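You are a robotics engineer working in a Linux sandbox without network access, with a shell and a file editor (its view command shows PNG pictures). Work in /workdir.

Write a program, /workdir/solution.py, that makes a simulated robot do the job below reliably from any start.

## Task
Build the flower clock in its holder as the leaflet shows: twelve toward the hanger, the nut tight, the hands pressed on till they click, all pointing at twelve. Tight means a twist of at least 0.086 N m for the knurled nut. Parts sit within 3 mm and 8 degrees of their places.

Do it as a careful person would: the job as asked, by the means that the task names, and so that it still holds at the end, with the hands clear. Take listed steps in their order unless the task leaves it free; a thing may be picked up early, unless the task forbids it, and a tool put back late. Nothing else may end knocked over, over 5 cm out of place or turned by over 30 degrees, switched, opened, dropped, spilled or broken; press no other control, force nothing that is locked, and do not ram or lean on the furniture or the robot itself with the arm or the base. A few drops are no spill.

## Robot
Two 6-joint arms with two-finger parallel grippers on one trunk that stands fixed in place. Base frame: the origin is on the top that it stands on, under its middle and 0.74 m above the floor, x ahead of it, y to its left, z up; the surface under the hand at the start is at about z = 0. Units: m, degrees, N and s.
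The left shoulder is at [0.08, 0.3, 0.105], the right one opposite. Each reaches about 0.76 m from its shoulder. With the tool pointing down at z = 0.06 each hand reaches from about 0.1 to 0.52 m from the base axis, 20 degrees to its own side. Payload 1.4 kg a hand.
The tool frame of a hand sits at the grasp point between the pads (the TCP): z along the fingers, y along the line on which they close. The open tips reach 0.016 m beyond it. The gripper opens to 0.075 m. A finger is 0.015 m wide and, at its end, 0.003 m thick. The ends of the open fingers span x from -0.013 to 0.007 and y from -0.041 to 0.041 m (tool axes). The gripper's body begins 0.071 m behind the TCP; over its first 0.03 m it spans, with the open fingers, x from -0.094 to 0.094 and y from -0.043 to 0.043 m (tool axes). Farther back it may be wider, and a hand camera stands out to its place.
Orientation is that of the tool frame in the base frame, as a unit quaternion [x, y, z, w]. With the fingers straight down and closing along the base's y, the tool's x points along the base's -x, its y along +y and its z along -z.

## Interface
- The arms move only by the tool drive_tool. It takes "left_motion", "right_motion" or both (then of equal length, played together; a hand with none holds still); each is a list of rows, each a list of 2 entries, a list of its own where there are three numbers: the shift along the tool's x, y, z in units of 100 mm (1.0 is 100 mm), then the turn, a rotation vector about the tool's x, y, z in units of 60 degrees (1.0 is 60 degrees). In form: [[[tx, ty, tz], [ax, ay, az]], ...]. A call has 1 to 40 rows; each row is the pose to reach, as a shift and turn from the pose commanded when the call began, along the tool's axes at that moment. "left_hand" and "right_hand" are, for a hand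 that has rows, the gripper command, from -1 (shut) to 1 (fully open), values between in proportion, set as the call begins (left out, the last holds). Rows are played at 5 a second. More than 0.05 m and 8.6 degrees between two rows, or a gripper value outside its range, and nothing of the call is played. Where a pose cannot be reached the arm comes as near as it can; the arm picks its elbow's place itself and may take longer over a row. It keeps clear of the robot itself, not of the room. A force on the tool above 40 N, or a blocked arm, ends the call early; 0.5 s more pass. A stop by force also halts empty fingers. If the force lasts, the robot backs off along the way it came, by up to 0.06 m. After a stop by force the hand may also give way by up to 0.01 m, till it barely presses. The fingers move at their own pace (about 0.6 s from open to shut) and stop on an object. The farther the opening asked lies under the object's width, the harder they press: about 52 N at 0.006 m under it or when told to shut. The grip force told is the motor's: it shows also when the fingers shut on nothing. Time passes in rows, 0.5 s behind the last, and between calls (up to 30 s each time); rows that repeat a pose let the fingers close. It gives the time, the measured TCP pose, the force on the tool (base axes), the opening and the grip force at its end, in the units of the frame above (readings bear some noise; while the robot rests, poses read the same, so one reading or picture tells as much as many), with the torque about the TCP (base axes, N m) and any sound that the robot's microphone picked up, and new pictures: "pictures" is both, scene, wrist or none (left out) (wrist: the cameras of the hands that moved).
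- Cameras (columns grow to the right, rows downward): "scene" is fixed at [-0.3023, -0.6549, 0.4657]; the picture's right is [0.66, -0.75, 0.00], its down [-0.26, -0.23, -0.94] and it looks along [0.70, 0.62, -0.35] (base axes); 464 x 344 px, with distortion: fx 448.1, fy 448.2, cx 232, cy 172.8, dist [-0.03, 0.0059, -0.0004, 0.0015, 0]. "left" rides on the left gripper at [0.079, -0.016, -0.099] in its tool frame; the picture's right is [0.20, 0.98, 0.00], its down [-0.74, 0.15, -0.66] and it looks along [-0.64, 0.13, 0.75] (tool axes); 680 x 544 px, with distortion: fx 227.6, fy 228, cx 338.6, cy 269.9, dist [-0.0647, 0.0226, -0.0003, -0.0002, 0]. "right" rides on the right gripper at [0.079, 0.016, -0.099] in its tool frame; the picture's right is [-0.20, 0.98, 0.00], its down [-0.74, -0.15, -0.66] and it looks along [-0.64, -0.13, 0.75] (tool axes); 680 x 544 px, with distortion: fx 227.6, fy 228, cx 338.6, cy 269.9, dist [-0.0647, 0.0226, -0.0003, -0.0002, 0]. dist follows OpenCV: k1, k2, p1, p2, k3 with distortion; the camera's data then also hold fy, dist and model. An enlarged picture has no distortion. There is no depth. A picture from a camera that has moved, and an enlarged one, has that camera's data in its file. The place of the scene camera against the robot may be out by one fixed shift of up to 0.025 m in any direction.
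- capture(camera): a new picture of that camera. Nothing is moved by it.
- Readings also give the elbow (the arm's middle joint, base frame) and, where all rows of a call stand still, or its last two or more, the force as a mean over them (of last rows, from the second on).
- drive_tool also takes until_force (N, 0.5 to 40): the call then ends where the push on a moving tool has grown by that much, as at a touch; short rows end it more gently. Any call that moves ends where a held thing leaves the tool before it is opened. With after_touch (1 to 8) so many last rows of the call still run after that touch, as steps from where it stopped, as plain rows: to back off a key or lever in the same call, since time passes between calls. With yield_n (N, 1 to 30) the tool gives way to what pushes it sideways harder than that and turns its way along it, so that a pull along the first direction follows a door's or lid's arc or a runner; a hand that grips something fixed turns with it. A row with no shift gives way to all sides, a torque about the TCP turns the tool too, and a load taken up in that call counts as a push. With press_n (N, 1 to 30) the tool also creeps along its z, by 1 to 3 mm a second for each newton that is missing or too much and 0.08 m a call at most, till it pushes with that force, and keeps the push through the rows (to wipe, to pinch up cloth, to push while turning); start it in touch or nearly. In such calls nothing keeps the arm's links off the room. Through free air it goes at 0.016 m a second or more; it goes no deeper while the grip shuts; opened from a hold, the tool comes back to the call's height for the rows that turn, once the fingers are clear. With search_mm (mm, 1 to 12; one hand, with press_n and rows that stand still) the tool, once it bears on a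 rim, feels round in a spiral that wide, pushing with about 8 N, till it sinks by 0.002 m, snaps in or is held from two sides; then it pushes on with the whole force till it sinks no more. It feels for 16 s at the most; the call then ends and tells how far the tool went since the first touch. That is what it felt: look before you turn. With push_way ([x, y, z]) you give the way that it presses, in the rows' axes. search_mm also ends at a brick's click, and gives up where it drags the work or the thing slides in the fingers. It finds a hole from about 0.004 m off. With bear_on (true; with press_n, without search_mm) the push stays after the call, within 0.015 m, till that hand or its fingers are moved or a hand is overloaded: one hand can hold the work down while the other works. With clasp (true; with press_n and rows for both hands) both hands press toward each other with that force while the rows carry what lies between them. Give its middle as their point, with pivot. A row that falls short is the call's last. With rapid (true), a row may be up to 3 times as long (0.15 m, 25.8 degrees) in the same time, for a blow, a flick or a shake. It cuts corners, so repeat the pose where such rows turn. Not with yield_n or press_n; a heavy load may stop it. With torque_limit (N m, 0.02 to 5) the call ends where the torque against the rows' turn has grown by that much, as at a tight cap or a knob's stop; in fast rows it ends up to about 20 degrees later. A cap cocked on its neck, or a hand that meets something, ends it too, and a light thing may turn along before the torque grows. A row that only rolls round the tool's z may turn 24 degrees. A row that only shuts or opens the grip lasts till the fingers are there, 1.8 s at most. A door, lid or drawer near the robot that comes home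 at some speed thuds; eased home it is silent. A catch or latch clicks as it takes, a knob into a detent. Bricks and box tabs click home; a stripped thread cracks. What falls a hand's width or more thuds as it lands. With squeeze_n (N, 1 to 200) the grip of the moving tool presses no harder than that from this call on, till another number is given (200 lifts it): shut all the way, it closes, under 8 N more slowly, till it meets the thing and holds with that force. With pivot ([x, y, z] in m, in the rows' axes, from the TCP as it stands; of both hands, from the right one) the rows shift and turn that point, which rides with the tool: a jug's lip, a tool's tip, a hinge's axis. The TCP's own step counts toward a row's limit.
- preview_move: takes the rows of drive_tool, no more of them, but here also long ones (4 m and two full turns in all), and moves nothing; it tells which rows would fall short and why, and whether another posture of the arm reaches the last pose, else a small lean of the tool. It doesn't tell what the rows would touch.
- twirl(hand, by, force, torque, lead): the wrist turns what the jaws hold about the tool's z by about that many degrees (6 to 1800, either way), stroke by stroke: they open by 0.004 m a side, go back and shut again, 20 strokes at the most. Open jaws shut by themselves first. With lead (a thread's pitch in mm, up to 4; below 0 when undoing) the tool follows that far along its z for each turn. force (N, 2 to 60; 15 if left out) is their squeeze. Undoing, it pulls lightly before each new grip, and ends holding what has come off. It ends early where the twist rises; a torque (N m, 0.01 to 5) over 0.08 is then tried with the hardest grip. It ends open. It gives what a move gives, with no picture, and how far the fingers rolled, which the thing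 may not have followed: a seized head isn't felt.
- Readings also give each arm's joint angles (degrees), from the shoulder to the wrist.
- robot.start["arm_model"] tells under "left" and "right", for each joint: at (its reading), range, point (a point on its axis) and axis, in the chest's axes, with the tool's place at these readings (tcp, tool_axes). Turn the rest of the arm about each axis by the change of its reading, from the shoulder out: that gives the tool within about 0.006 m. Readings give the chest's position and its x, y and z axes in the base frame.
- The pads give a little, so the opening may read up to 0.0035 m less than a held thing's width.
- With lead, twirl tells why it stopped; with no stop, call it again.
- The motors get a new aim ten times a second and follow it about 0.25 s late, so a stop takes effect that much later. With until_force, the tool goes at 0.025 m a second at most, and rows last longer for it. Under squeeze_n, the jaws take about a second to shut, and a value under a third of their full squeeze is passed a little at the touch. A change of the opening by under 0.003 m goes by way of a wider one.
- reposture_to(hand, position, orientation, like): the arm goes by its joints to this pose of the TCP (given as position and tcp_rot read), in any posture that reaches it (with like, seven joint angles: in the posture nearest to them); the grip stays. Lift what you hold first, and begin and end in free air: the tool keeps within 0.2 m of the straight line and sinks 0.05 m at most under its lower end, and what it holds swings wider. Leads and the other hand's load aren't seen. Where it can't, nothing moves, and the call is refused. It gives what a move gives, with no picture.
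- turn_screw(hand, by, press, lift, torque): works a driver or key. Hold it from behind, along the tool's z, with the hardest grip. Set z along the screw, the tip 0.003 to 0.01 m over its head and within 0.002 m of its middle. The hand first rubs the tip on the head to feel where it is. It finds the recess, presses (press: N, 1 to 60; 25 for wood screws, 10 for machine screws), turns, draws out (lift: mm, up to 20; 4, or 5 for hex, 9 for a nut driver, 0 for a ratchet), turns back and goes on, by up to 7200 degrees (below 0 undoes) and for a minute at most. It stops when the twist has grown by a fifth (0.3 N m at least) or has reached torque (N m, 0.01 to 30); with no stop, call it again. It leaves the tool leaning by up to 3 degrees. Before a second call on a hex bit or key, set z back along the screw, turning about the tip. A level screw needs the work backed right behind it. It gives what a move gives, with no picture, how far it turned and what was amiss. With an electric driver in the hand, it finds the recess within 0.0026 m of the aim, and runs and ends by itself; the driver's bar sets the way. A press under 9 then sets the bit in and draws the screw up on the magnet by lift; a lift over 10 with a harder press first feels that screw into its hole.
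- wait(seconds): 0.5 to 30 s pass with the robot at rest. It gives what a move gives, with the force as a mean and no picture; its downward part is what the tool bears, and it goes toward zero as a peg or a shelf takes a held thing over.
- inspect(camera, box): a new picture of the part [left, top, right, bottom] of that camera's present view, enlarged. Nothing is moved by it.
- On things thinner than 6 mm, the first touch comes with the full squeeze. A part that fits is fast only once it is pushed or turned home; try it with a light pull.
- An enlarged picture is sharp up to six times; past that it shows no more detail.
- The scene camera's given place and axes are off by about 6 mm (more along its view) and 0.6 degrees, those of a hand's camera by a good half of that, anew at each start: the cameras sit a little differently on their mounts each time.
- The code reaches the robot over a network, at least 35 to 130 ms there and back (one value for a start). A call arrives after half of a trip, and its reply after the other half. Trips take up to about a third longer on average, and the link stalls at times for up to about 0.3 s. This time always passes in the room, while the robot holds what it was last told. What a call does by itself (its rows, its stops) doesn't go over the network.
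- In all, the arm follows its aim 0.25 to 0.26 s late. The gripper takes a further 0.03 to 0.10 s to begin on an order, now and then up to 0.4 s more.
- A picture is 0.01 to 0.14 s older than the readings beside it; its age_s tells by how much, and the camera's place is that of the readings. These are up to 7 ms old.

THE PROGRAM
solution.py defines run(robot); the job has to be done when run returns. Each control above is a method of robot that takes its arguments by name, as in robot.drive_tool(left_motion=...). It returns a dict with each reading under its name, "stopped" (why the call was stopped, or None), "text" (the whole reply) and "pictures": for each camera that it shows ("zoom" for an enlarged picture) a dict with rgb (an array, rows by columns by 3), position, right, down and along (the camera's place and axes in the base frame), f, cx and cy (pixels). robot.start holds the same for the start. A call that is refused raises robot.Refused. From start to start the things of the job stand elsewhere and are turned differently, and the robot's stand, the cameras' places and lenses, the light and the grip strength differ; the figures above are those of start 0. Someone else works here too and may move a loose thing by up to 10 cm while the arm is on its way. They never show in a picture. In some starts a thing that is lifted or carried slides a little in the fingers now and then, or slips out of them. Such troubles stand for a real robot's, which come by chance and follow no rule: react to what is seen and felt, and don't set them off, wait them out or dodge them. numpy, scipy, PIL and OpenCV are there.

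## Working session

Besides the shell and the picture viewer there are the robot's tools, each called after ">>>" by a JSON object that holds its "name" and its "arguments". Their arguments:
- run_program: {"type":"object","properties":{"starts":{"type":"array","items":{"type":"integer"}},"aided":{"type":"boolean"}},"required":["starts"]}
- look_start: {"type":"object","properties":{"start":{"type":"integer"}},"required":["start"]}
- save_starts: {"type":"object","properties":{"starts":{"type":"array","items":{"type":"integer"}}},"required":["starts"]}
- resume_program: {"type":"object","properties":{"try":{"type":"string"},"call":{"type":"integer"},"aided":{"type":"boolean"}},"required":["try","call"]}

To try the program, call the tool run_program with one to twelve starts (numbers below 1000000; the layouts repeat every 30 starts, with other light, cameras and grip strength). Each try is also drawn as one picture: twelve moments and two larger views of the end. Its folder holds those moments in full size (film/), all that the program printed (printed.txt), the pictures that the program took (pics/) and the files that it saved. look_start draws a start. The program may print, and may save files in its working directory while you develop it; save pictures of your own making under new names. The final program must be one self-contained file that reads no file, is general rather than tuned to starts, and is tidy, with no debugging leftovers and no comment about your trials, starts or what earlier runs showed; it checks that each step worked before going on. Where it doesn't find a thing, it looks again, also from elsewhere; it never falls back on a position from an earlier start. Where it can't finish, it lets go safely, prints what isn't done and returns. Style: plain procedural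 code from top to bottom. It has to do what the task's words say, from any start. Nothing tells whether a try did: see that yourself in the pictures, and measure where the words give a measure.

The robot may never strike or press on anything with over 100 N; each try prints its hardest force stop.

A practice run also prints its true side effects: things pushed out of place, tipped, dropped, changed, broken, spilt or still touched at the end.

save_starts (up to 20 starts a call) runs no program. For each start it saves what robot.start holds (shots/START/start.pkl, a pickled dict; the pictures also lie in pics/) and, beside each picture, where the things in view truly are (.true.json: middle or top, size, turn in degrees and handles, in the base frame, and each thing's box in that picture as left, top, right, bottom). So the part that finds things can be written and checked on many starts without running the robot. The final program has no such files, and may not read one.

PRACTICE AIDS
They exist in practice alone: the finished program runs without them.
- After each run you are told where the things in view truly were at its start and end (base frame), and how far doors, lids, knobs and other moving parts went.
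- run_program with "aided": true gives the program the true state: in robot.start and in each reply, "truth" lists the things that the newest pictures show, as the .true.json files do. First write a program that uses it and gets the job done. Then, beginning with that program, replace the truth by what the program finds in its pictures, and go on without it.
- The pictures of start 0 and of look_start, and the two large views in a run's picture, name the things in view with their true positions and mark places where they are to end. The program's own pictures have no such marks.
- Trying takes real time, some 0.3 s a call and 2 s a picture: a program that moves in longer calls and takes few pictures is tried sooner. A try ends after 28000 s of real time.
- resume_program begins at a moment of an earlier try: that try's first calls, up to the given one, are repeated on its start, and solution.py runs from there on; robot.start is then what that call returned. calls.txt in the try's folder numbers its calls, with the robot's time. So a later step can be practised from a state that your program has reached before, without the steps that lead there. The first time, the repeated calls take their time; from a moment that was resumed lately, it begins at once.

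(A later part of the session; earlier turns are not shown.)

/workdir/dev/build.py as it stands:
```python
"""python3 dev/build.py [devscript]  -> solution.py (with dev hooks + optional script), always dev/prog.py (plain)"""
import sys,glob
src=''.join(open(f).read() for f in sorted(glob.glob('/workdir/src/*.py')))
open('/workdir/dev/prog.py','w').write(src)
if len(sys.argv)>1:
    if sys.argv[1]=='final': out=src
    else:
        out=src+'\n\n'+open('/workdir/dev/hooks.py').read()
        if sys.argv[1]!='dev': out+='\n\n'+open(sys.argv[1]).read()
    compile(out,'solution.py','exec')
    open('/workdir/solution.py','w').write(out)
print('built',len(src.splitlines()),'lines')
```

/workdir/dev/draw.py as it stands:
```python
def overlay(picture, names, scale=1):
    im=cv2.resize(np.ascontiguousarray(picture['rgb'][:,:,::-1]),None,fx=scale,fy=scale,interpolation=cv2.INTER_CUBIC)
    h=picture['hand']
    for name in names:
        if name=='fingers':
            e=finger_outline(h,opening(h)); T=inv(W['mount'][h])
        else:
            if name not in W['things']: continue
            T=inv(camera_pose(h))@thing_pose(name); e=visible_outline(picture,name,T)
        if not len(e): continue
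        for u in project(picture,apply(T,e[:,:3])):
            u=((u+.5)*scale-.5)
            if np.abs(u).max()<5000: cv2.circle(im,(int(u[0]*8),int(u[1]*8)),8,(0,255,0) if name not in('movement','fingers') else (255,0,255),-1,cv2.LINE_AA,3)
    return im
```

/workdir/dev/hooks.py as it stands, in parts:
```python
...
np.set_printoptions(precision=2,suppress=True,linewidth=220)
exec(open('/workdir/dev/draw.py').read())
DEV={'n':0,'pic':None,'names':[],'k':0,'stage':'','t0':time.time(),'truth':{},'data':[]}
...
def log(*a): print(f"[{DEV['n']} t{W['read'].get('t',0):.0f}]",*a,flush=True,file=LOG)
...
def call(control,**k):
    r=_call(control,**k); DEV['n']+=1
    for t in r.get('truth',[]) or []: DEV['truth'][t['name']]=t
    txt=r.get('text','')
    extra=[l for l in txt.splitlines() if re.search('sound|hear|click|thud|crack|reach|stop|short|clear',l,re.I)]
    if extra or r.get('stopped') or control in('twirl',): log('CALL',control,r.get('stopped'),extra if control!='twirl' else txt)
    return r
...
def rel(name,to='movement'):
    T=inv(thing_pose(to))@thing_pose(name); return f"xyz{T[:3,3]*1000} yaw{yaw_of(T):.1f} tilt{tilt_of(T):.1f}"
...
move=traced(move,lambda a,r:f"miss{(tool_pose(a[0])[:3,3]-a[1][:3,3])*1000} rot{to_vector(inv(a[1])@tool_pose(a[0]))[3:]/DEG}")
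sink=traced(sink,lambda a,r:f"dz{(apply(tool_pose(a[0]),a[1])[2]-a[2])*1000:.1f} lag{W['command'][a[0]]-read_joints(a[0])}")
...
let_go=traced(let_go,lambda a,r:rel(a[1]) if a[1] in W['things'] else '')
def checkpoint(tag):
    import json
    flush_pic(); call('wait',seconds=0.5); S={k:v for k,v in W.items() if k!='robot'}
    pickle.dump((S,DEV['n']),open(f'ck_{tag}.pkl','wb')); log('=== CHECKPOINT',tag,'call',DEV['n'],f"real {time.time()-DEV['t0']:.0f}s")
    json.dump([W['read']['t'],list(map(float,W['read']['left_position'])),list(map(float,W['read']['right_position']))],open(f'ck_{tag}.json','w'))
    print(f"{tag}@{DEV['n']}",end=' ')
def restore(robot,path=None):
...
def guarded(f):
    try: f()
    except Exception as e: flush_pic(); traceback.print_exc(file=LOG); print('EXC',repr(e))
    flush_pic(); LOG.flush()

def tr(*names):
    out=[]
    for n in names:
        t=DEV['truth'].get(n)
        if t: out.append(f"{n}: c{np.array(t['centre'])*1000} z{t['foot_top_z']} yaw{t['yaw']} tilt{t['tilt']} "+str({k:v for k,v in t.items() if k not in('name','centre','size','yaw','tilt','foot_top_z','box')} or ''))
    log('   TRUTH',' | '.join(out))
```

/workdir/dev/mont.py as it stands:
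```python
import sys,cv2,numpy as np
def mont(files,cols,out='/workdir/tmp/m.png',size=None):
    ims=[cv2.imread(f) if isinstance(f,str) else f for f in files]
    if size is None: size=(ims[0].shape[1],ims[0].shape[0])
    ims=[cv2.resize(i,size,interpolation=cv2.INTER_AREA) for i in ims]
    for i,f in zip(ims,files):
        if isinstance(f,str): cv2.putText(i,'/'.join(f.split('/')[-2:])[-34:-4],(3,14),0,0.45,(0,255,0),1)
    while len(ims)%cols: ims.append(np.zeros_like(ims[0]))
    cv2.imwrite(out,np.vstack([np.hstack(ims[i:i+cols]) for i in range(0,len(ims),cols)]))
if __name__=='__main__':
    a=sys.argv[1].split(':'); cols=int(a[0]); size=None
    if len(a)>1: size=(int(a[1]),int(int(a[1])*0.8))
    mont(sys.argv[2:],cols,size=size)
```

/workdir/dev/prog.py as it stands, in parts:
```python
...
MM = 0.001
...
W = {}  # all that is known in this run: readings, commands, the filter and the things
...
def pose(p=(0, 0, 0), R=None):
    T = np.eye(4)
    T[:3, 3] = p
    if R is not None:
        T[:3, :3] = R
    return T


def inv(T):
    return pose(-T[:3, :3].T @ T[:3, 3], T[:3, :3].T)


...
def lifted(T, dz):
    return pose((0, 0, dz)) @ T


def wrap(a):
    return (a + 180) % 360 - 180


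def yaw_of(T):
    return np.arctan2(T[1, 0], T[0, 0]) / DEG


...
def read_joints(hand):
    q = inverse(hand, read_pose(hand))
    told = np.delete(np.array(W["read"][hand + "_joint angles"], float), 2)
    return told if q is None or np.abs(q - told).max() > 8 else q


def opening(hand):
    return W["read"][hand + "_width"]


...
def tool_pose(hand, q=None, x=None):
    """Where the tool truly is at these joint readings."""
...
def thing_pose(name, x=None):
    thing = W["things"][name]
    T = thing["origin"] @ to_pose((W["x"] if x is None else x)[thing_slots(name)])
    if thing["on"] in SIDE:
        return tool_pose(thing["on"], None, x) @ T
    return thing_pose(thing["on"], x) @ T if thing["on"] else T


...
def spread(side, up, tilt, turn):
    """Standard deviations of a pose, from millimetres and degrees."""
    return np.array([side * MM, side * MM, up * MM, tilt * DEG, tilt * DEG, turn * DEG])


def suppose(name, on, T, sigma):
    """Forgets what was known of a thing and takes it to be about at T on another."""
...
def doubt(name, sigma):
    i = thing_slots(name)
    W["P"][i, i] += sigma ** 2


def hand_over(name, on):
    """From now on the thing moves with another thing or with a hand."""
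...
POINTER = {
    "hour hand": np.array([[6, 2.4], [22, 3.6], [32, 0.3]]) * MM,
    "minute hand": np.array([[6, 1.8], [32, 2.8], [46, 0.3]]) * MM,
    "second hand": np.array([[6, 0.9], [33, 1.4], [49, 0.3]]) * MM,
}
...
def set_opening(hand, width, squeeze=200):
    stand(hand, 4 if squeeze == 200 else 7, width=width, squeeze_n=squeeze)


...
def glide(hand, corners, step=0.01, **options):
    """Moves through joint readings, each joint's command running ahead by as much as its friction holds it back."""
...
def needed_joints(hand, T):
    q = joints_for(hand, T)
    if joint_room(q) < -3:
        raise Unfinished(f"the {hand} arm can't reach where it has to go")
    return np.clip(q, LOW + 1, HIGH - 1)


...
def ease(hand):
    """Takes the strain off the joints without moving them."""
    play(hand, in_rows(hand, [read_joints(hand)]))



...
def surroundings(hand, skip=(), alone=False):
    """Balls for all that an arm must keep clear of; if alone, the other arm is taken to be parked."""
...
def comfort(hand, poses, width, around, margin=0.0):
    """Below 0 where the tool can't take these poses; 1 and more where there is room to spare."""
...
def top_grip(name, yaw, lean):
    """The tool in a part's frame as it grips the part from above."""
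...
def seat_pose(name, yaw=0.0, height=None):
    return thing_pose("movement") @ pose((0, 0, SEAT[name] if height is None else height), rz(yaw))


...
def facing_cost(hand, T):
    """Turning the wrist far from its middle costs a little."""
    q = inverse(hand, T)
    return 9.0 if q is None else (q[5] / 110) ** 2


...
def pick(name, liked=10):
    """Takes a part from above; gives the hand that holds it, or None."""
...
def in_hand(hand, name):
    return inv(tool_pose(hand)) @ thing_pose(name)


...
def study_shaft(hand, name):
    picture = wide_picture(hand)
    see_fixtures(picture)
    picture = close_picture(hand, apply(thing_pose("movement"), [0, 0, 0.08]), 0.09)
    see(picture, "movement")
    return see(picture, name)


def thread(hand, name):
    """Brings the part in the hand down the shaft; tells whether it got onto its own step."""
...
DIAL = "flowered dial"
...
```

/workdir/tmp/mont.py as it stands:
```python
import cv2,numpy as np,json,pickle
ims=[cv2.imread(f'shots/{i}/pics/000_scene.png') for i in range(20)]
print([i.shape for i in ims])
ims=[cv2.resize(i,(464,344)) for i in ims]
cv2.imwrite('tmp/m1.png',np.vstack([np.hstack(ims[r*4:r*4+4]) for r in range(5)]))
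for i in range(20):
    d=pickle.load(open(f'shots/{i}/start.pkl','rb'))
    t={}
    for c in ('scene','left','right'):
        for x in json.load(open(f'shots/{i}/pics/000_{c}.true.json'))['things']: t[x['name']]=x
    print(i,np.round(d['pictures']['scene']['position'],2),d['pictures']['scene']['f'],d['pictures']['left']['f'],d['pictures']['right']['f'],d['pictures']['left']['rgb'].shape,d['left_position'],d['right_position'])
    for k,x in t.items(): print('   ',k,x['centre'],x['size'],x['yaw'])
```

View /workdir/runs/013_start0/film.png

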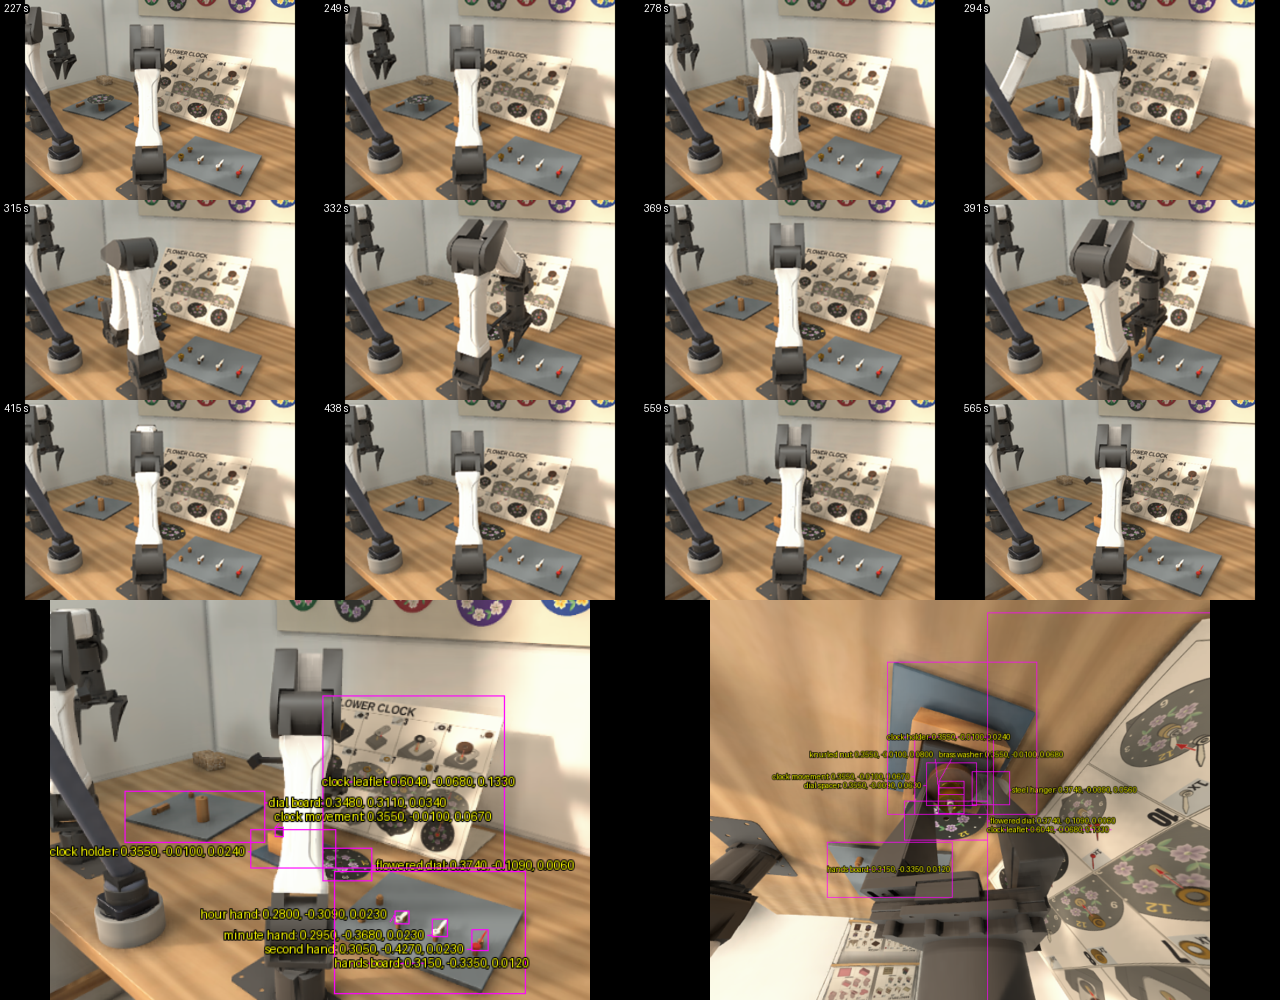

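```bash
cd /workdir && python3 - <<'E'
import sys; sys.path.insert(0,'/workdir/dev'); from ed import *
sub('dev/hooks.py',"extra if control!='twirl' else txt)","extra if control!='twirl' else txt.splitlines()[-4:])")
sub('dev/hooks.py',"if extra or r.get('stopped')","if (extra and extra!=['every row is in reach']) or r.get('stopped')")
E
cat > dev/s1.py <<'E'
NUT='knurled nut'
def round_nut(heading,height):
    return seat_pose(NUT,0,height)@top_grip(NUT,heading,0)
def swing(hand,a,b,h0,h1,**o):
    n=int(abs(b-a)/10)+1
    return glide(hand,[needed_joints(hand,round_nut(a+(b-a)*(k+1)/n,h0+(h1-h0)*(k+1)/n)) for k in range(n)],0.03,**o)
def run(robot):
    def job():
        restore(robot); DEV['keep']=True
        del W['things'][DIAL]
        name=NUT
        hand=pick(name,0)
        through,aim=thread(hand,name); tr(name)
        ok=sink(hand,in_hand(hand,name)[:3,3],seat_pose(name)[2,3],3)
        study_shaft(hand,name); tr(name)
        checkpoint('nuton')
        ease(hand); hand_over(name,'movement'); set_opening(hand,0.028)
        around=surroundings(hand,['movement',NUT,'brass washer'],True)
        mid=min(range(-180,180,5),key=lambda h:facing_cost(hand,round_nut(h,0.076)))
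        log('comfort',mid,[round(comfort(hand,[round_nut(mid+d,0.074)],0.028,around),1) for d in range(-110,111,10)])
        at=yaw_of(inv(thing_pose('movement'))@tool_pose(hand))+180
        at=mid+wrap(at-mid)
        height=lambda:(inv(thing_pose('movement'))@thing_pose(NUT))[2,3]
        for k in range(9):
            h=height()
            swing(hand,at,mid+90,h+3*MM,h+2*MM)
            study_shaft(hand,NUT); h=height()
            log('before',(inv(thing_pose('movement'))@tool_pose(hand))[:3,3]*1000,rel(NUT)); tr(NUT)
            set_opening(hand,0,12)
            r=swing(hand,mid+90,mid-90,h+MM,h)
            log('stroke',r,(inv(thing_pose('movement'))@tool_pose(hand))[:3,3]*1000,'lag',W['command'][hand]-read_joints(hand),W['read'][hand+'_ft_force'],W['read'][hand+'_moment'],opening(hand))
            ease(hand); set_opening(hand,0.028); at=mid-90
            doubt(NUT,spread(0.1,1,0.3,0))
            study_shaft(hand,NUT); log(rel(NUT)); tr(NUT,'brass washer','clock movement')
        checkpoint('nuttw')
    guarded(job)
E
python3 dev/build.py dev/s1.py
```

```text
built 1617 lines
```

>>> {"name": "resume_program", "arguments": {"try": "012_start0", "call": 328, "aided": true}}

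```text
start 0: the program ran to its end; ended at 661 s after 136 calls; force stops 0; side effects: none; picture: runs/014_start0/film.png
truly, at the start (base frame, m): steel hanger middle [0.291, 0.374, 0.021], turned -76.0 degrees; rubber gasket middle [0.399, 0.4, 0.021], turned -76.0 degrees; dial spacer middle [0.381, -0.286, 0.012], turned -74.0 degrees; flowered dial middle [0.326, 0.254, 0.064], turned -76.0 degrees; brass washer middle [0.304, -0.25, 0.021], turned -82.0 degrees; knurled nut middle [0.244, -0.258, 0.024], turned -82.0 degrees; hour hand middle [0.28, -0.309, 0.023], turned -82.0 degrees; minute hand middle [0.295, -0.368, 0.023], turned -82.0 degrees; second hand middle [0.305, -0.427, 0.023], turned -82.0 degrees; dial board middle [0.348, 0.311, 0.034], turned -76.0 degrees; hands board middle [0.315, -0.335, 0.012], turned -82.0 degrees; clock movement middle [0.355, -0.01, 0.067], turned -90.0 degrees; clock leaflet middle [0.604, -0.068, 0.133], turned -87.0 degrees; clock holder middle [0.355, -0.01, 0.024], turned -90.0 degrees; cork block middle [0.615, 0.61, 0.018], turned -102.0 degrees; cd spindle middle [0.625, -0.63, 0.043], turned 90.0 degrees
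truly, at the end (base frame, m): steel hanger middle [0.374, -0.01, 0.057], turned -90.0 degrees; dial spacer middle [0.355, -0.01, 0.064], turned -34.0 degrees; flowered dial middle [0.374, -0.109, 0.006], turned -130.0 degrees; brass washer middle [0.355, -0.01, 0.068], turned -33.0 degrees; knurled nut middle [0.355, -0.01, 0.076], turned 157.0 degrees; hour hand middle [0.28, -0.309, 0.023], turned -82.0 degrees; minute hand middle [0.295, -0.368, 0.023], turned -82.0 degrees; second hand middle [0.305, -0.427, 0.023], turned -82.0 degrees; clock movement middle [0.355, -0.01, 0.067], turned -91.0 degrees; clock holder middle [0.355, -0.01, 0.024], turned -90.0 degrees; clock leaflet middle [0.604, -0.068, 0.133], turned -87.0 degrees; dial board middle [0.348, 0.311, 0.034], turned -76.0 degrees; hands board middle [0.315, -0.335, 0.012], turned -82.0 degrees
nuton@380 nuttw@464
```

```bash
cd /workdir && cut -c1-300 runs/014_start0/log.txt | grep -v ' pic \|study\|set_open'
```

```text
[328 t385] restored /workdir/runs/012_start0/ck_wash.pkl drift [ 0.2 -0.1 -0.3] [-0.1 -0.1 -0.2]
[328 t385] choose_top_grip knurled nut (0 calls) -> (np.float64(1.0994800071378479), 'right', np.int64(0), 5)  
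[331 t391] travel right (3 calls) ->   
[334 t394] move right (1 calls) ->  miss[-0.61 -1.12 -2.46] rot[0.02 0.49 0.2 ] 
[337 t396] move right (1 calls) ->  miss[-0.53 -1.18 -2.06] rot[-0.07  0.41  0.03] 
[343 t402] trim right (5 calls) -> True miss[0.01 0.31 0.09] 
[348 t409] move right (1 calls) ->  miss[-1.71 -0.01  0.44] rot[-0.01  0.22  0.12] nut xyz[-113.66 -249.98   40.08] yaw7.5 tilt0.7 inhand[ 0.13 -0.08 18.63] w18.5
[352 t414] travel right (3 calls) ->   nut xyz[ -0.34  -0.1  106.54] yaw40.0 tilt0.2 inhand[ 0.12  0.01 18.52] w18.5
[355 t416] move right (1 calls) ->  miss[ 0.44 -0.3  -3.32] rot[-0.21  0.43  0.24] nut xyz[ 0.29 -0.34 93.17] yaw39.8 tilt0.5 inhand[ 0.15  0.04 18.48] w18.5
[367 t427] trim right (10 calls) -> True miss[-0.4   0.38 -0.02] nut xyz[-0.39  0.38 96.48] yaw40.1 tilt0.8 inhand[ 0.18  0.07 18.44] w17.2
[368 t429] move right (1 calls) ->  miss[-0.38  0.13  0.22] rot[-0.18  0.01  0.03] nut xyz[-0.42  0.17 82.72] yaw40.0 tilt0.2 inhand[ 0.18  0.07 18.44] w17.2
[370 t429] trim right (0 calls) -> True miss[-0.21 -0.03  0.27] nut xyz[-0.21 -0.03 82.77] yaw40.0 tilt0.1 inhand[ 0.18  0.06 18.46] w17.2
[373 t432] sink right (3 calls) -> True dz-0.2 lag[-0.05  1.47 -0.12  0.14 -0.06 -0.04] nut xyz[-1.34 -0.62 76.78] yaw39.9 tilt0.7 inhand[ 0.18  0.06 18.46] w17.3
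[375 t432]    TRUTH knurled nut: c[355. -10.  80.] z[0.076, 0.084] yaw-34.0 tilt0 
[377 t435] sink right (2 calls) -> False dz6.8 lag[ 0.01  2.06  0.03 -0.01  0.    0.01] nut xyz[-0.94 -0.53 77.12] yaw39.9 tilt0.7 inhand[ 0.19  0.06 18.47] w17.4
[379 t435]    TRUTH knurled nut: c[355. -10.  80.] z[0.076, 0.084] yaw-34.0 tilt0 
[380 t437] === CHECKPOINT nuton call 380 real 122s
[382 t440] comfort 45 [np.float64(1.6), np.float64(1.6), np.float64(1.7), np.float64(1.7), np.float64(1.7), np.float64(1.7), np.float64(1.7), np.float64(1.7), np.float64(1.6), np.float64(1.5), np.float64(1.3), np.float64(1.3), np.float64(1.3), np.float64(1.3), np.float64(1.5), np.float64(1.5), np.fl
[385 t445] before [ 2.09  0.49 92.39] xyz[-0.95 -0.63 78.12] yaw40.0 tilt0.5
[385 t445]    TRUTH knurled nut: c[355. -10.  80.] z[0.076, 0.084] yaw-34.0 tilt0 
[387 t457] stroke None [-1.27  0.35 92.19] lag [-0.36 -1.58  0.67 -0.64  0.11  1.24] [6.8, 5.9, 1.5] [0.01, -0.01, 0.09] 0.0184
[391 t460] xyz[-0.94 -0.63 78.11] yaw40.0 tilt0.5
[391 t460]    TRUTH knurled nut: c[355. -10.  80.] z[0.076, 0.084] yaw146.0 tilt0  | brass washer: c[355.  -9.  68.] z[0.068, 0.069] yaw-31.0 tilt0  | clock movement: c[355. -10.  67.] z[0.04, 0.094] yaw-91.0 tilt0 
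[394 t470] before [ 0.92 -0.63 94.91] xyz[-0.92 -0.61 78.03] yaw40.0 tilt0.5
[394 t470]    TRUTH knurled nut: c[355. -10.  80.] z[0.076, 0.084] yaw146.0 tilt0 
[396 t482] stroke None [-0.55  0.76 94.16] lag [-0.31 -1.6   0.79 -0.62  0.16  1.32] [4.1, 5.0, 1.9] [0.05, -0.1, 0.1] 0.0183
[400 t484] xyz[-0.92 -0.61 78.04] yaw40.0 tilt0.5
[400 t484]    TRUTH knurled nut: c[355. -10.  79.] z[0.075, 0.083] yaw-32.0 tilt0  | brass washer: c[355. -10.  68.] z[0.068, 0.069] yaw-32.0 tilt0  | clock movement: c[355. -10.  67.] z[0.04, 0.094] yaw-91.0 tilt0 
[403 t494] before [ 1.16  0.34 94.72] xyz[-0.9  -0.6  78.08] yaw40.0 tilt0.5
[403 t494]    TRUTH knurled nut: c[355. -10.  79.] z[0.075, 0.083] yaw-32.0 tilt0 
[405 t506] stroke None [-1.13  0.4  94.73] lag [-0.43 -1.83  1.03 -1.14 -0.12  0.75] [6.1, 4.9, 1.4] [0.03, 0.05, 0.07] 0.0186
[409 t509] xyz[-0.9  -0.6  78.08] yaw40.0 tilt0.5
[409 t509]    TRUTH knurled nut: c[355. -10.  79.] z[0.075, 0.083] yaw149.0 tilt0  | brass washer: c[355.  -9.  68.] z[0.068, 0.069] yaw-31.0 tilt0  | clock movement: c[355. -10.  67.] z[0.04, 0.094] yaw-91.0 tilt0 
[412 t518] before [ 0.85  0.03 96.24] xyz[-0.8  -0.55 77.42] yaw40.0 tilt0.5
[412 t518]    TRUTH knurled nut: c[355. -10.  79.] z[0.075, 0.083] yaw149.0 tilt0 
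[414 t531] stroke None [-0.12  0.87 95.43] lag [-0.31 -1.53  0.86 -0.64  0.09  1.2 ] [4.4, 4.6, 1.8] [0.06, -0.04, 0.09] 0.0183
[418 t534] xyz[-0.8  -0.56 77.44] yaw40.0 tilt0.5
[418 t534]    TRUTH knurled nut: c[355. -10.  78.] z[0.074, 0.082] yaw-30.0 tilt0  | brass washer: c[355. -10.  68.] z[0.068, 0.069] yaw-32.0 tilt0  | clock movement: c[355. -10.  67.] z[0.04, 0.094] yaw-91.0 tilt0 
[421 t544] before [ 0.48  0.9  96.07] xyz[-0.79 -0.55 77.46] yaw40.0 tilt0.5
[421 t544]    TRUTH knurled nut: c[355. -10.  78.] z[0.074, 0.082] yaw-30.0 tilt0 
[423 t556] stroke None [-0.13 -0.09 95.14] lag [-0.28 -1.69  1.11 -1.01 -0.08  1.15] [4.8, 4.1, 2.8] [0.06, -0.05, 0.05] 0.0185
[427 t558] xyz[-0.79 -0.56 77.47] yaw40.0 tilt0.5
[427 t558]    TRUTH knurled nut: c[355. -10.  78.] z[0.074, 0.082] yaw152.0 tilt0  | brass washer: c[355.  -9.  68.] z[0.068, 0.069] yaw-32.0 tilt0  | clock movement: c[355. -10.  67.] z[0.04, 0.094] yaw-91.0 tilt0 
[430 t568] before [-0.4  -0.6  95.65] xyz[-0.88 -0.66 76.5 ] yaw40.0 tilt0.5
[430 t568]    TRUTH knurled nut: c[355. -10.  78.] z[0.074, 0.082] yaw152.0 tilt0 
[432 t581] stroke None [ 0.02  0.24 95.29] lag [-0.27 -1.03  0.29 -0.21 -0.01  0.94] [5.7, 4.8, 2.3] [0.02, -0.04, 0.1] 0.0181
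[436 t583] xyz[-0.87 -0.67 76.5 ] yaw40.0 tilt0.5
[436 t583]    TRUTH knurled nut: c[355. -10.  77.] z[0.073, 0.081] yaw-28.0 tilt0  | brass washer: c[355. -10.  68.] z[0.068, 0.069] yaw-32.0 tilt0  | clock movement: c[355. -10.  67.] z[0.04, 0.094] yaw-91.0 tilt0 
[439 t593] before [-0.68 -0.75 95.37] xyz[-0.89 -0.73 76.2 ] yaw40.0 tilt0.6
[439 t593]    TRUTH knurled nut: c[355. -10.  77.] z[0.073, 0.081] yaw-28.0 tilt0 
[441 t606] stroke None [ 0.02  0.51 94.49] lag [-0.27 -1.63  1.03 -0.9   0.07  1.18] [6.0, 5.6, 3.0] [0.05, 0.04, 0.06] 0.0182
[445 t609] xyz[-0.89 -0.73 76.21] yaw40.0 tilt0.6
[445 t609]    TRUTH knurled nut: c[355. -10.  77.] z[0.073, 0.081] yaw153.0 tilt0  | brass washer: c[355. -10.  68.] z[0.068, 0.069] yaw-32.0 tilt0  | clock movement: c[355. -10.  67.] z[0.04, 0.094] yaw-91.0 tilt0 
[448 t618] before [-0.01 -0.54 95.41] xyz[-0.75 -0.7  75.48] yaw40.0 tilt0.7
[448 t618]    TRUTH knurled nut: c[355. -10.  77.] z[0.073, 0.081] yaw153.0 tilt0 
[450 t631] stroke None [ 0.34  0.38 94.59] lag [-0.25 -1.48  0.98 -0.84  0.    1.03] [5.1, 5.2, 2.9] [-0.01, 0.0, 0.07] 0.0181
[454 t634] xyz[-0.75 -0.7  75.48] yaw40.0 tilt0.7
[454 t634]    TRUTH knurled nut: c[355. -10.  76.] z[0.072, 0.08] yaw-26.0 tilt0  | brass washer: c[355. -10.  68.] z[0.068, 0.069] yaw-32.0 tilt0  | clock movement: c[355. -10.  67.] z[0.04, 0.094] yaw-91.0 tilt0 
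[457 t644] before [ 0.31 -0.51 94.17] xyz[-0.85 -0.78 74.86] yaw40.0 tilt0.7
[457 t644]    TRUTH knurled nut: c[355. -10.  76.] z[0.072, 0.08] yaw-26.0 tilt0 
[459 t656] stroke None [-0.08  0.5  93.44] lag [-0.24 -1.41  0.71 -0.62  0.14  0.92] [5.6, 5.0, 2.5] [0.01, 0.01, 0.09] 0.0184
[463 t658] xyz[-0.84 -0.79 74.84] yaw40.0 tilt0.7
[463 t658]    TRUTH knurled nut: c[355. -10.  76.] z[0.072, 0.08] yaw157.0 tilt0  | brass washer: c[355. -10.  68.] z[0.068, 0.069] yaw-33.0 tilt0  | clock movement: c[355. -10.  67.] z[0.04, 0.094] yaw-91.0 tilt0 
[464 t661] === CHECKPOINT nuttw call 464 real 705s
```

```bash
cd /workdir && grep ' pic ' runs/014_start0/log.txt | sed -n '14,40p' | cut -c1-150; rm -f tmp/m.png; python3 dev/mont.py 3:560 runs/014_start0/v0379.jpg runs/014_start0/v0385.jpg runs/014_start0/v0391.jpg runs/014_start0/v0394.jpg runs/014_start0/v0457.jpg runs/014_start0/v0463.jpg
```

```text
[370 t429]   pic 370 r x4.7 nut+0.62/0
[375 t432]   pic 374 r x1.0 H+0.59/4 M+0.71/0 dB+0.70/9 hB+0.64/1
[375 t432]   pic 375 r x4.6 M+1.00/0 nut+0.65/0
[379 t435]   pic 378 r x1.0 H+0.60/0 M+0.79/0 dB+0.69/8 hB-0.55/0
[379 t435]   pic 379 r x4.6 M+1.00/0 nut+0.70/0
[385 t445]   pic 384 r x1.0 H-0.46/6 M+0.58/4 dB+0.58/4
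[385 t445]   pic 385 r x4.5 M+0.50/0 nut+0.89/1
[391 t460]   pic 390 r x1.0 H+0.91/1 M+0.58/1 hB+0.76/1
[391 t460]   pic 391 r x4.5 M-0.25/0 nut-0.46/0
[394 t470]   pic 393 r x1.0 H-0.47/4 M+0.58/0 dB+0.62/2
[394 t470]   pic 394 r x4.6 M-0.42/0 nut+0.94/0
[400 t484]   pic 399 r x1.0 H+0.92/1 M+0.67/0 hB+0.72/1
[400 t484]   pic 400 r x4.6 M+0.83/1 nut-0.31/5
[403 t494]   pic 402 r x1.0 H-0.49/3 M-0.42/1 dB+0.63/2
[403 t494]   pic 403 r x4.6 M+0.92/6 nut-0.43/4
[409 t509]   pic 408 r x1.0 H+0.91/1 M+0.67/0 hB+0.73/1
[409 t509]   pic 409 r x4.6 M+0.83/1 nut-0.43/9
[412 t518]   pic 411 r x1.0 H-0.46/3 M+0.58/1 dB+0.63/1
[412 t518]   pic 412 r x4.6 M+0.50/1 nut+0.87/1
[418 t534]   pic 417 r x1.0 H+0.92/1 M-0.50/0 hB+0.73/0
[418 t534]   pic 418 r x4.6 M+0.93/0 nut-0.46/5
[421 t544]   pic 420 r x1.0 H-0.50/2 M-0.43/0 dB+0.63/0
[421 t544]   pic 421 r x4.6 M+1.00/1 nut-0.39/3
[427 t558]   pic 426 r x1.0 H+0.91/3 M+0.64/1 hB+0.72/1
[427 t558]   pic 427 r x4.6 M+0.79/2 nut-0.44/9
[430 t568]   pic 429 r x1.0 H-0.50/4 M+0.64/0 dB+0.62/2
[430 t568]   pic 430 r x4.6 M-0.14/0 nut+0.83/2
```

View /workdir/tmp/m.png

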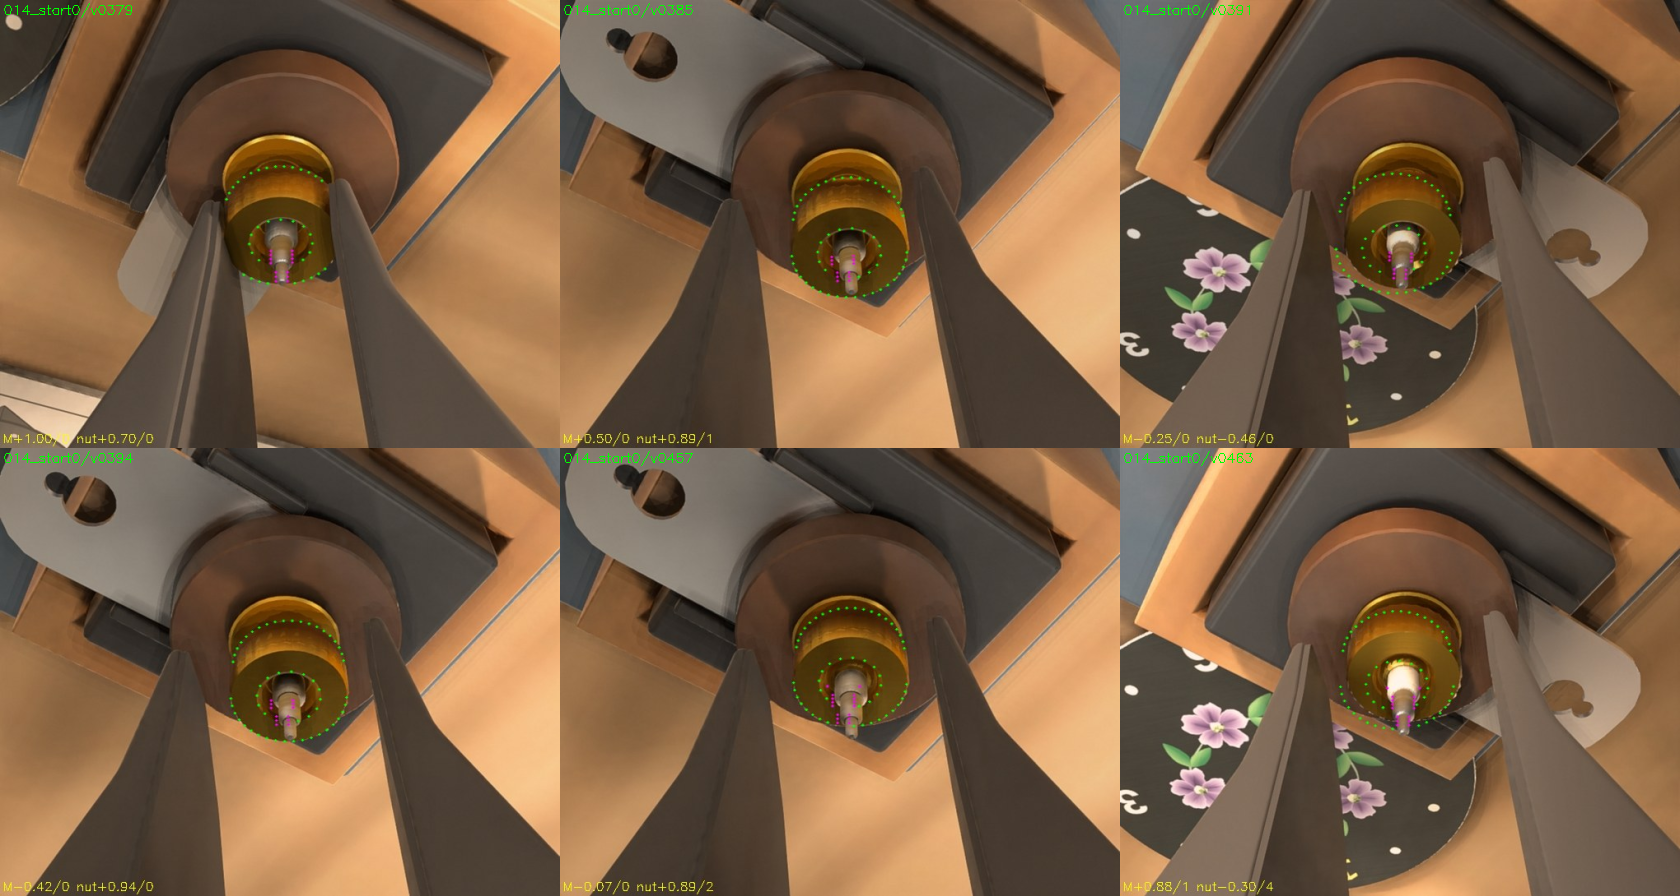

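```bash
cd /workdir && python3 - <<'E'
import sys; sys.path.insert(0,'/workdir/dev'); from ed import *
open('/workdir/dev/hooks.py','a').write('''
_play=play
def play(hand,path,*a,**k):
    q0=read_joints(hand); r=_play(hand,path,*a,**k)
    with open('plays.txt','a') as f: print(DEV['n'],hand,len(path),*np.round(np.r_[q0,read_joints(hand),W['command'][hand],W['read'][hand+'_ft_force'],W['read'][hand+'_moment']],3),file=f)
    return r
''')
E
cat > dev/s1.py <<'E'
NUT='knurled nut'
def round_nut(heading,height):
    return seat_pose(NUT,0,height)@top_grip(NUT,heading,0)
def swing(hand,a,b,h0,h1,step=0.03,**o):
    n=int(abs(b-a)/20)+1
    return glide(hand,[needed_joints(hand,round_nut(a+(b-a)*(k+1)/n,h0+(h1-h0)*(k+1)/n)) for k in range(n)],step,**o)
def run(robot):
    def job():
        restore(robot); DEV['keep']=True
        hand='right'; mid=45; at=mid-90
        height=lambda:(inv(thing_pose('movement'))@thing_pose(NUT))[2,3]
        suppose(NUT,'movement',pose((0,0,0.072)),spread(0.1,1,0.3,1))
        def st(): return ((inv(thing_pose('movement'))@tool_pose(hand))[:3,3]*1000,'lag',W['command'][hand]-read_joints(hand),W['read'][hand+'_ft_force'],W['read'][hand+'_moment'],opening(hand),W['read'][hand+'_grip_force'])
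        for sq,ang in [(6,180)]*7+[(6,60),(10,60),(15,60),(22,60),(35,60),(200,60)]:
            h=height()
            swing(hand,at,mid+ang/2,h+3*MM,h+2*MM)
            doubt(NUT,spread(0,0.5,0,0)); study_shaft(hand,NUT); h=height(); log(rel(NUT))
            set_opening(hand,0,sq)
            r=swing(hand,mid+ang/2,mid-ang/2,h+MM,h)
            log('stroke',sq,r,*st())
            ease(hand); set_opening(hand,0.028); at=mid-ang/2
            study_shaft(hand,NUT); log(rel(NUT)); tr(NUT,'brass washer','clock movement','dial spacer')
        move(hand,lifted(tool_pose(hand),0.035))
        checkpoint('nuttw')
        for name in POINTER:
            hand=pick(name)
            through,aim=thread(hand,name); tr(name)
            for push in (2,5,10,16,24):
                ok=sink(hand,in_hand(hand,name)[:3,3],seat_pose(name)[2,3]-3*MM,push)
                study_shaft(hand,name); log('push',push,*st()); tr(name)
            let_go(hand,name); tr(name)
            checkpoint(name.split()[0])
    guarded(job)
E
python3 dev/build.py dev/s1.py
```

```text
built 1617 lines
```

>>> {"name": "resume_program", "arguments": {"try": "014_start0", "call": 464, "aided": true}}

```text
start 0: the program ran to its end; ended at 1190 s after 440 calls; force stops 0; side effects: none; picture: runs/015_start0/film.png
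truly, at the start (base frame, m): steel hanger middle [0.291, 0.374, 0.021], turned -76.0 degrees; rubber gasket middle [0.399, 0.4, 0.021], turned -76.0 degrees; dial spacer middle [0.381, -0.286, 0.012], turned -74.0 degrees; flowered dial middle [0.326, 0.254, 0.064], turned -76.0 degrees; brass washer middle [0.304, -0.25, 0.021], turned -82.0 degrees; knurled nut middle [0.244, -0.258, 0.024], turned -82.0 degrees; hour hand middle [0.28, -0.309, 0.023], turned -82.0 degrees; minute hand middle [0.295, -0.368, 0.023], turned -82.0 degrees; second hand middle [0.305, -0.427, 0.023], turned -82.0 degrees; dial board middle [0.348, 0.311, 0.034], turned -76.0 degrees; hands board middle [0.315, -0.335, 0.012], turned -82.0 degrees; clock movement middle [0.355, -0.01, 0.067], turned -90.0 degrees; clock leaflet middle [0.604, -0.068, 0.133], turned -87.0 degrees; clock holder middle [0.355, -0.01, 0.024], turned -90.0 degrees; cork block middle [0.615, 0.61, 0.018], turned -102.0 degrees; cd spindle middle [0.625, -0.63, 0.043], turned 90.0 degrees
truly, at the end (base frame, m): steel hanger middle [0.375, -0.01, 0.057], turned -92.0 degrees; dial spacer middle [0.355, -0.009, 0.064], turned -51.0 degrees; flowered dial middle [0.374, -0.109, 0.006], turned -130.0 degrees; brass washer middle [0.356, -0.009, 0.068], turned -59.0 degrees; knurled nut middle [0.356, -0.009, 0.073], turned 126.0 degrees; hour hand middle [0.369, -0.009, 0.082], turned -90.0 degrees; minute hand middle [0.376, -0.011, 0.088], turned -94.0 degrees; second hand middle [0.378, -0.01, 0.093], turned -91.0 degrees; clock movement middle [0.356, -0.009, 0.067], turned -90.0 degrees; clock holder middle [0.355, -0.01, 0.024], turned -90.0 degrees; clock leaflet middle [0.604, -0.068, 0.133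], turned -87.0 degrees; dial board middle [0.348, 0.311, 0.034], turned -76.0 degrees; hands board middle [0.315, -0.334, 0.012], turned -82.0 degrees
nuttw@584 hour@692 minute@799 second@904
```

```bash
cd /workdir && cut -c1-260 runs/015_start0/log.txt | grep -v ' pic \|study\|set_open' | sed 's/tilt0 *//g; s/z\[0.04, 0.094\]//; s/c\[355. -10.  67.\]//' | head -60
```

```text
[464 t661] restored /workdir/runs/014_start0/ck_nuttw.pkl drift [ 0.  -0.1  0.1] [-0.5  0.7 -0.1]
[467 t665] xyz[-0.03 -0.02 73.02] yaw0.0 .0
[469 t676] stroke 6 None [-0.81 -0.42 90.66] lag [-0.29 -1.4   0.49 -0.62 -0.03  1.42] [4.7, 4.7, 2.3] [-0.05, -0.08, 0.09] 0.0179 6.5
[473 t679] xyz[-0.03  0.01 72.7 ] yaw-0.0 .0
[473 t679]    TRUTH knurled nut: c[355. -10.  75.] z[0.071, 0.079] yaw-44.0 | brass washer: c[355. -10.  68.] z[0.068, 0.069] yaw-32.0 | clock movement:   yaw-91.0 | dial spacer: c[355. -10.  64.] z[0.06, 0.0
[476 t687] xyz[-0.03  0.01 72.8 ] yaw-0.0 .1
[478 t698] stroke 6 None [-1.22  0.45 91.43] lag [-0.4  -1.46  0.75 -0.92  0.01  1.21] [4.0, 4.5, 2.7] [0.03, -0.11, 0.1] 0.0178 6.2
[482 t701] xyz[-0.03  0.04 72.3 ] yaw-0.0 .1
[482 t701]    TRUTH knurled nut: c[355. -10.  75.] z[0.071, 0.079] yaw136.0 | brass washer: c[355. -10.  68.] z[0.068, 0.069] yaw-32.0 | clock movement:   yaw-91.0 | dial spacer: c[355. -10.  64.] z[0.06, 0.0
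[485 t709] xyz[-0.03  0.04 72.36] yaw-0.0 .1
[487 t720] stroke 6 None [-0.35 -0.23 90.34] lag [-0.35 -1.59  0.81 -0.95 -0.24  1.28] [4.7, 4.5, 1.4] [-0.01, -0.1, 0.08] 0.0177 5.8
[491 t722] xyz[-0.04  0.07 71.85] yaw-0.0 .1
[491 t722]    TRUTH knurled nut: c[355. -10.  74.] z[0.07, 0.078] yaw-44.0 | brass washer: c[355. -10.  68.] z[0.068, 0.069] yaw-32.0 | clock movement:   yaw-91.0 | dial spacer: c[355. -10.  64.] z[0.06, 0.06
[494 t730] xyz[-0.04  0.08 72.06] yaw-0.0 .1
[496 t741] stroke 6 None [-0.8   1.16 90.44] lag [-0.39 -1.74  1.05 -1.03  0.12  1.35] [5.3, 4.0, 1.9] [0.01, -0.05, 0.08] 0.0178 6.1
[500 t744] xyz[-0.05  0.1  71.51] yaw-0.0 .1
[500 t744]    TRUTH knurled nut: c[355. -10.  74.] z[0.07, 0.078] yaw136.0 | brass washer: c[355. -10.  68.] z[0.068, 0.069] yaw-32.0 | clock movement:   yaw-91.0 | dial spacer: c[355. -10.  64.] z[0.06, 0.06
[503 t752] xyz[-0.02  0.06 70.23] yaw-0.0 .1
[505 t764] stroke 6 None [-1.11  1.67 88.26] lag [-0.46 -1.47  0.67 -0.57  0.16  1.11] [2.5, 3.2, -0.7] [0.08, -0.08, 0.09] 0.018 5.0
[509 t766] xyz[-0.01  0.06 70.24] yaw-0.0 .1
[509 t766]    TRUTH knurled nut: c[355. -10.  73.] z[0.069, 0.077] yaw-44.0 | brass washer: c[355. -10.  68.] z[0.068, 0.069] yaw-31.0 | clock movement:   yaw-91.0 | dial spacer: c[355.  -9.  64.] z[0.06, 0.0
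[512 t774] xyz[-0.    0.04 69.57] yaw-0.0 .1
[514 t786] stroke 6 None [-1.6   1.33 87.27] lag [-0.43 -1.56  0.69 -0.64  0.26  1.47] [3.8, 4.6, 1.4] [0.05, -0.03, 0.06] 0.0186 5.3
[518 t788] xyz[ 0.01  0.03 69.61] yaw-0.0 .1
[518 t788]    TRUTH knurled nut: c[355. -10.  73.] z[0.069, 0.077] yaw-125.0 | brass washer: c[355. -10.  68.] z[0.068, 0.069] yaw-33.0 | clock movement:   yaw-91.0 | dial spacer: c[355. -10.  64.] z[0.06, 0.
[521 t796] xyz[ 0.01  0.03 69.39] yaw-0.0 .1
[523 t804] CALL drive_tool stopped in row 19 (right hand): the held thing left the tool; the commanded pose is now the measured one ['stopped in row 19 (right hand): the held thing left the tool; the commanded pose is now the measured one']
[524 t805] stroke 6 stopped in row 19 (right hand): the held thing left the tool; the commanded pose is now the measured one [ 9.06  8.81 86.9 ] lag [ 0.08  0.04 -0.08  0.59  0.17  0.68] [-0.8, -0.7, -2.1] [-0.02, -0.01, 0.04] 0.0 37.4
[528 t808] xyz[ 0.01  0.03 69.33] yaw-0.0 .1
[528 t808]    TRUTH knurled nut: c[354. -10.  73.] z[0.069, 0.077] yaw-125.0 | brass washer: c[355. -10.  68.] z[0.068, 0.069] yaw-33.0 | clock movement: c[354. -10.  67.]  yaw-90.0 | dial spacer: c[354. -10.  64.] z[0.06, 0.
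[531 t816] xyz[ 0.01  0.03 69.19] yaw-0.0 .1
[533 t823] stroke 6 None [ 0.66 -1.28 86.74] lag [-0.24 -1.72  1.07 -1.02 -0.39  1.15] [6.4, 5.9, 2.8] [-0.01, 0.01, 0.07] 0.0187 6.0
[537 t825] xyz[ 0.01  0.04 69.23] yaw0.0 .1
[537 t825]    TRUTH knurled nut: c[355. -10.  73.] z[0.069, 0.077] yaw-132.0 | brass washer: c[355. -10.  68.] z[0.068, 0.069] yaw-35.0 | clock movement:   yaw-91.0 | dial spacer: c[355. -10.  64.] z[0.06, 0.
[540 t830] xyz[ 0.    0.04 69.33] yaw0.0 .1
[542 t837] stroke 10 None [ 0.06 -1.74 86.46] lag [-0.22 -1.62  0.68 -0.89 -0.32  1.33] [7.0, 5.3, 2.3] [0.02, -0.01, 0.09] 0.0184 10.2
[546 t839] xyz[-0.    0.04 69.36] yaw0.0 .1
[546 t839]    TRUTH knurled nut: c[355. -10.  73.] z[0.069, 0.077] yaw-145.0 | brass washer: c[355. -10.  68.] z[0.068, 0.069] yaw-38.0 | clock movement:   yaw-91.0 | dial spacer: c[355. -10.  64.] z[0.06, 0.
[549 t844] xyz[-0.    0.04 69.36] yaw0.0 .1
[551 t851] stroke 15 None [ 0.47 -0.9  87.61] lag [-0.25 -1.57  0.76 -0.86 -0.3   1.49] [6.8, 5.8, 2.9] [-0.04, 0.06, 0.12] 0.0173 11.1
[555 t854] xyz[-0.    0.05 69.32] yaw0.0 .1
[555 t854]    TRUTH knurled nut: c[355. -10.  73.] z[0.069, 0.077] yaw160.0 | brass washer: c[355. -10.  68.] z[0.068, 0.069] yaw-42.0 | clock movement:   yaw-91.0 | dial spacer: c[355. -10.  64.] z[0.06, 0.0
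[558 t858] xyz[-0.01  0.05 69.32] yaw-0.0 .1
[560 t866] stroke 22 None [-0.09 -1.04 87.63] lag [-0.23 -1.4   0.53 -0.81 -0.33  0.86] [5.9, 6.3, 1.2] [0.05, 0.01, 0.05] 0.0177 19.9
[564 t868] xyz[-0.01  0.05 69.31] yaw-0.0 .1
[564 t868]    TRUTH knurled nut: c[355. -10.  73.] z[0.069, 0.077] yaw160.0 | brass washer: c[355. -10.  68.] z[0.068, 0.069] yaw-42.0 | clock movement:   yaw-91.0 | dial spacer: c[355. -10.  64.] z[0.06, 0.0
[567 t873] xyz[-0.01  0.05 69.17] yaw-0.0 .1
[569 t880] stroke 35 None [-1.43 -1.73 86.26] lag [-0.36 -1.46  0.28 -0.89 -0.25  1.56] [5.6, 5.3, 2.1] [0.04, -0.04, 0.16] 0.0177 28.9
[573 t882] xyz[-0.01  0.05 69.23] yaw-0.0 .1
[573 t882]    TRUTH knurled nut: c[355. -10.  73.] z[0.069, 0.077] yaw131.0 | brass washer: c[355. -10.  68.] z[0.068, 0.069] yaw-59.0 | clock movement:   yaw-91.0 | dial spacer: c[355.  -9.  64.] z[0.06, 0.0
[576 t887] xyz[-0.01  0.05 69.3 ] yaw-0.0 .1
[578 t893] stroke 200 None [-0.9  -1.34 88.19] lag [-0.36 -1.74  1.19 -1.46 -0.12  2.23] [6.6, 6.5, 1.4] [-0.03, 0.07, 0.26] 0.0174 51.8
[582 t896] xyz[-0.01  0.05 69.25] yaw-0.0 .1
[582 t896]    TRUTH knurled nut: c[355. -10.  73.] z[0.069, 0.077] yaw125.0 | brass washer: c[355. -10.  68.] z[0.068, 0.069] yaw-60.0 | clock movement:   yaw-91.0 | dial spacer: c[355.  -9.  64.] z[0.06, 0.0
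[583 t899] move right (1 calls) ->  miss[17.31 17.32 -4.51] rot[-2.49 -4.87 -0.06] 
[584 t900] === CHECKPOINT nuttw call 584 real 1186s
[584 t900] choose_top_grip hour hand (0 calls) -> (np.float64(1.119346745962741), 'right', 0, 10)  
[587 t905] travel right (3 calls) ->   
[590 t908] move right (1 calls) ->  miss[-0.53 -0.18 -2.36] rot[-0.05  0.66 -0.34] 
[593 t910] move right (1 calls) ->  miss[0.08 0.22 1.4 ] rot[ 0.03 -0.66  0.5 ] 
```

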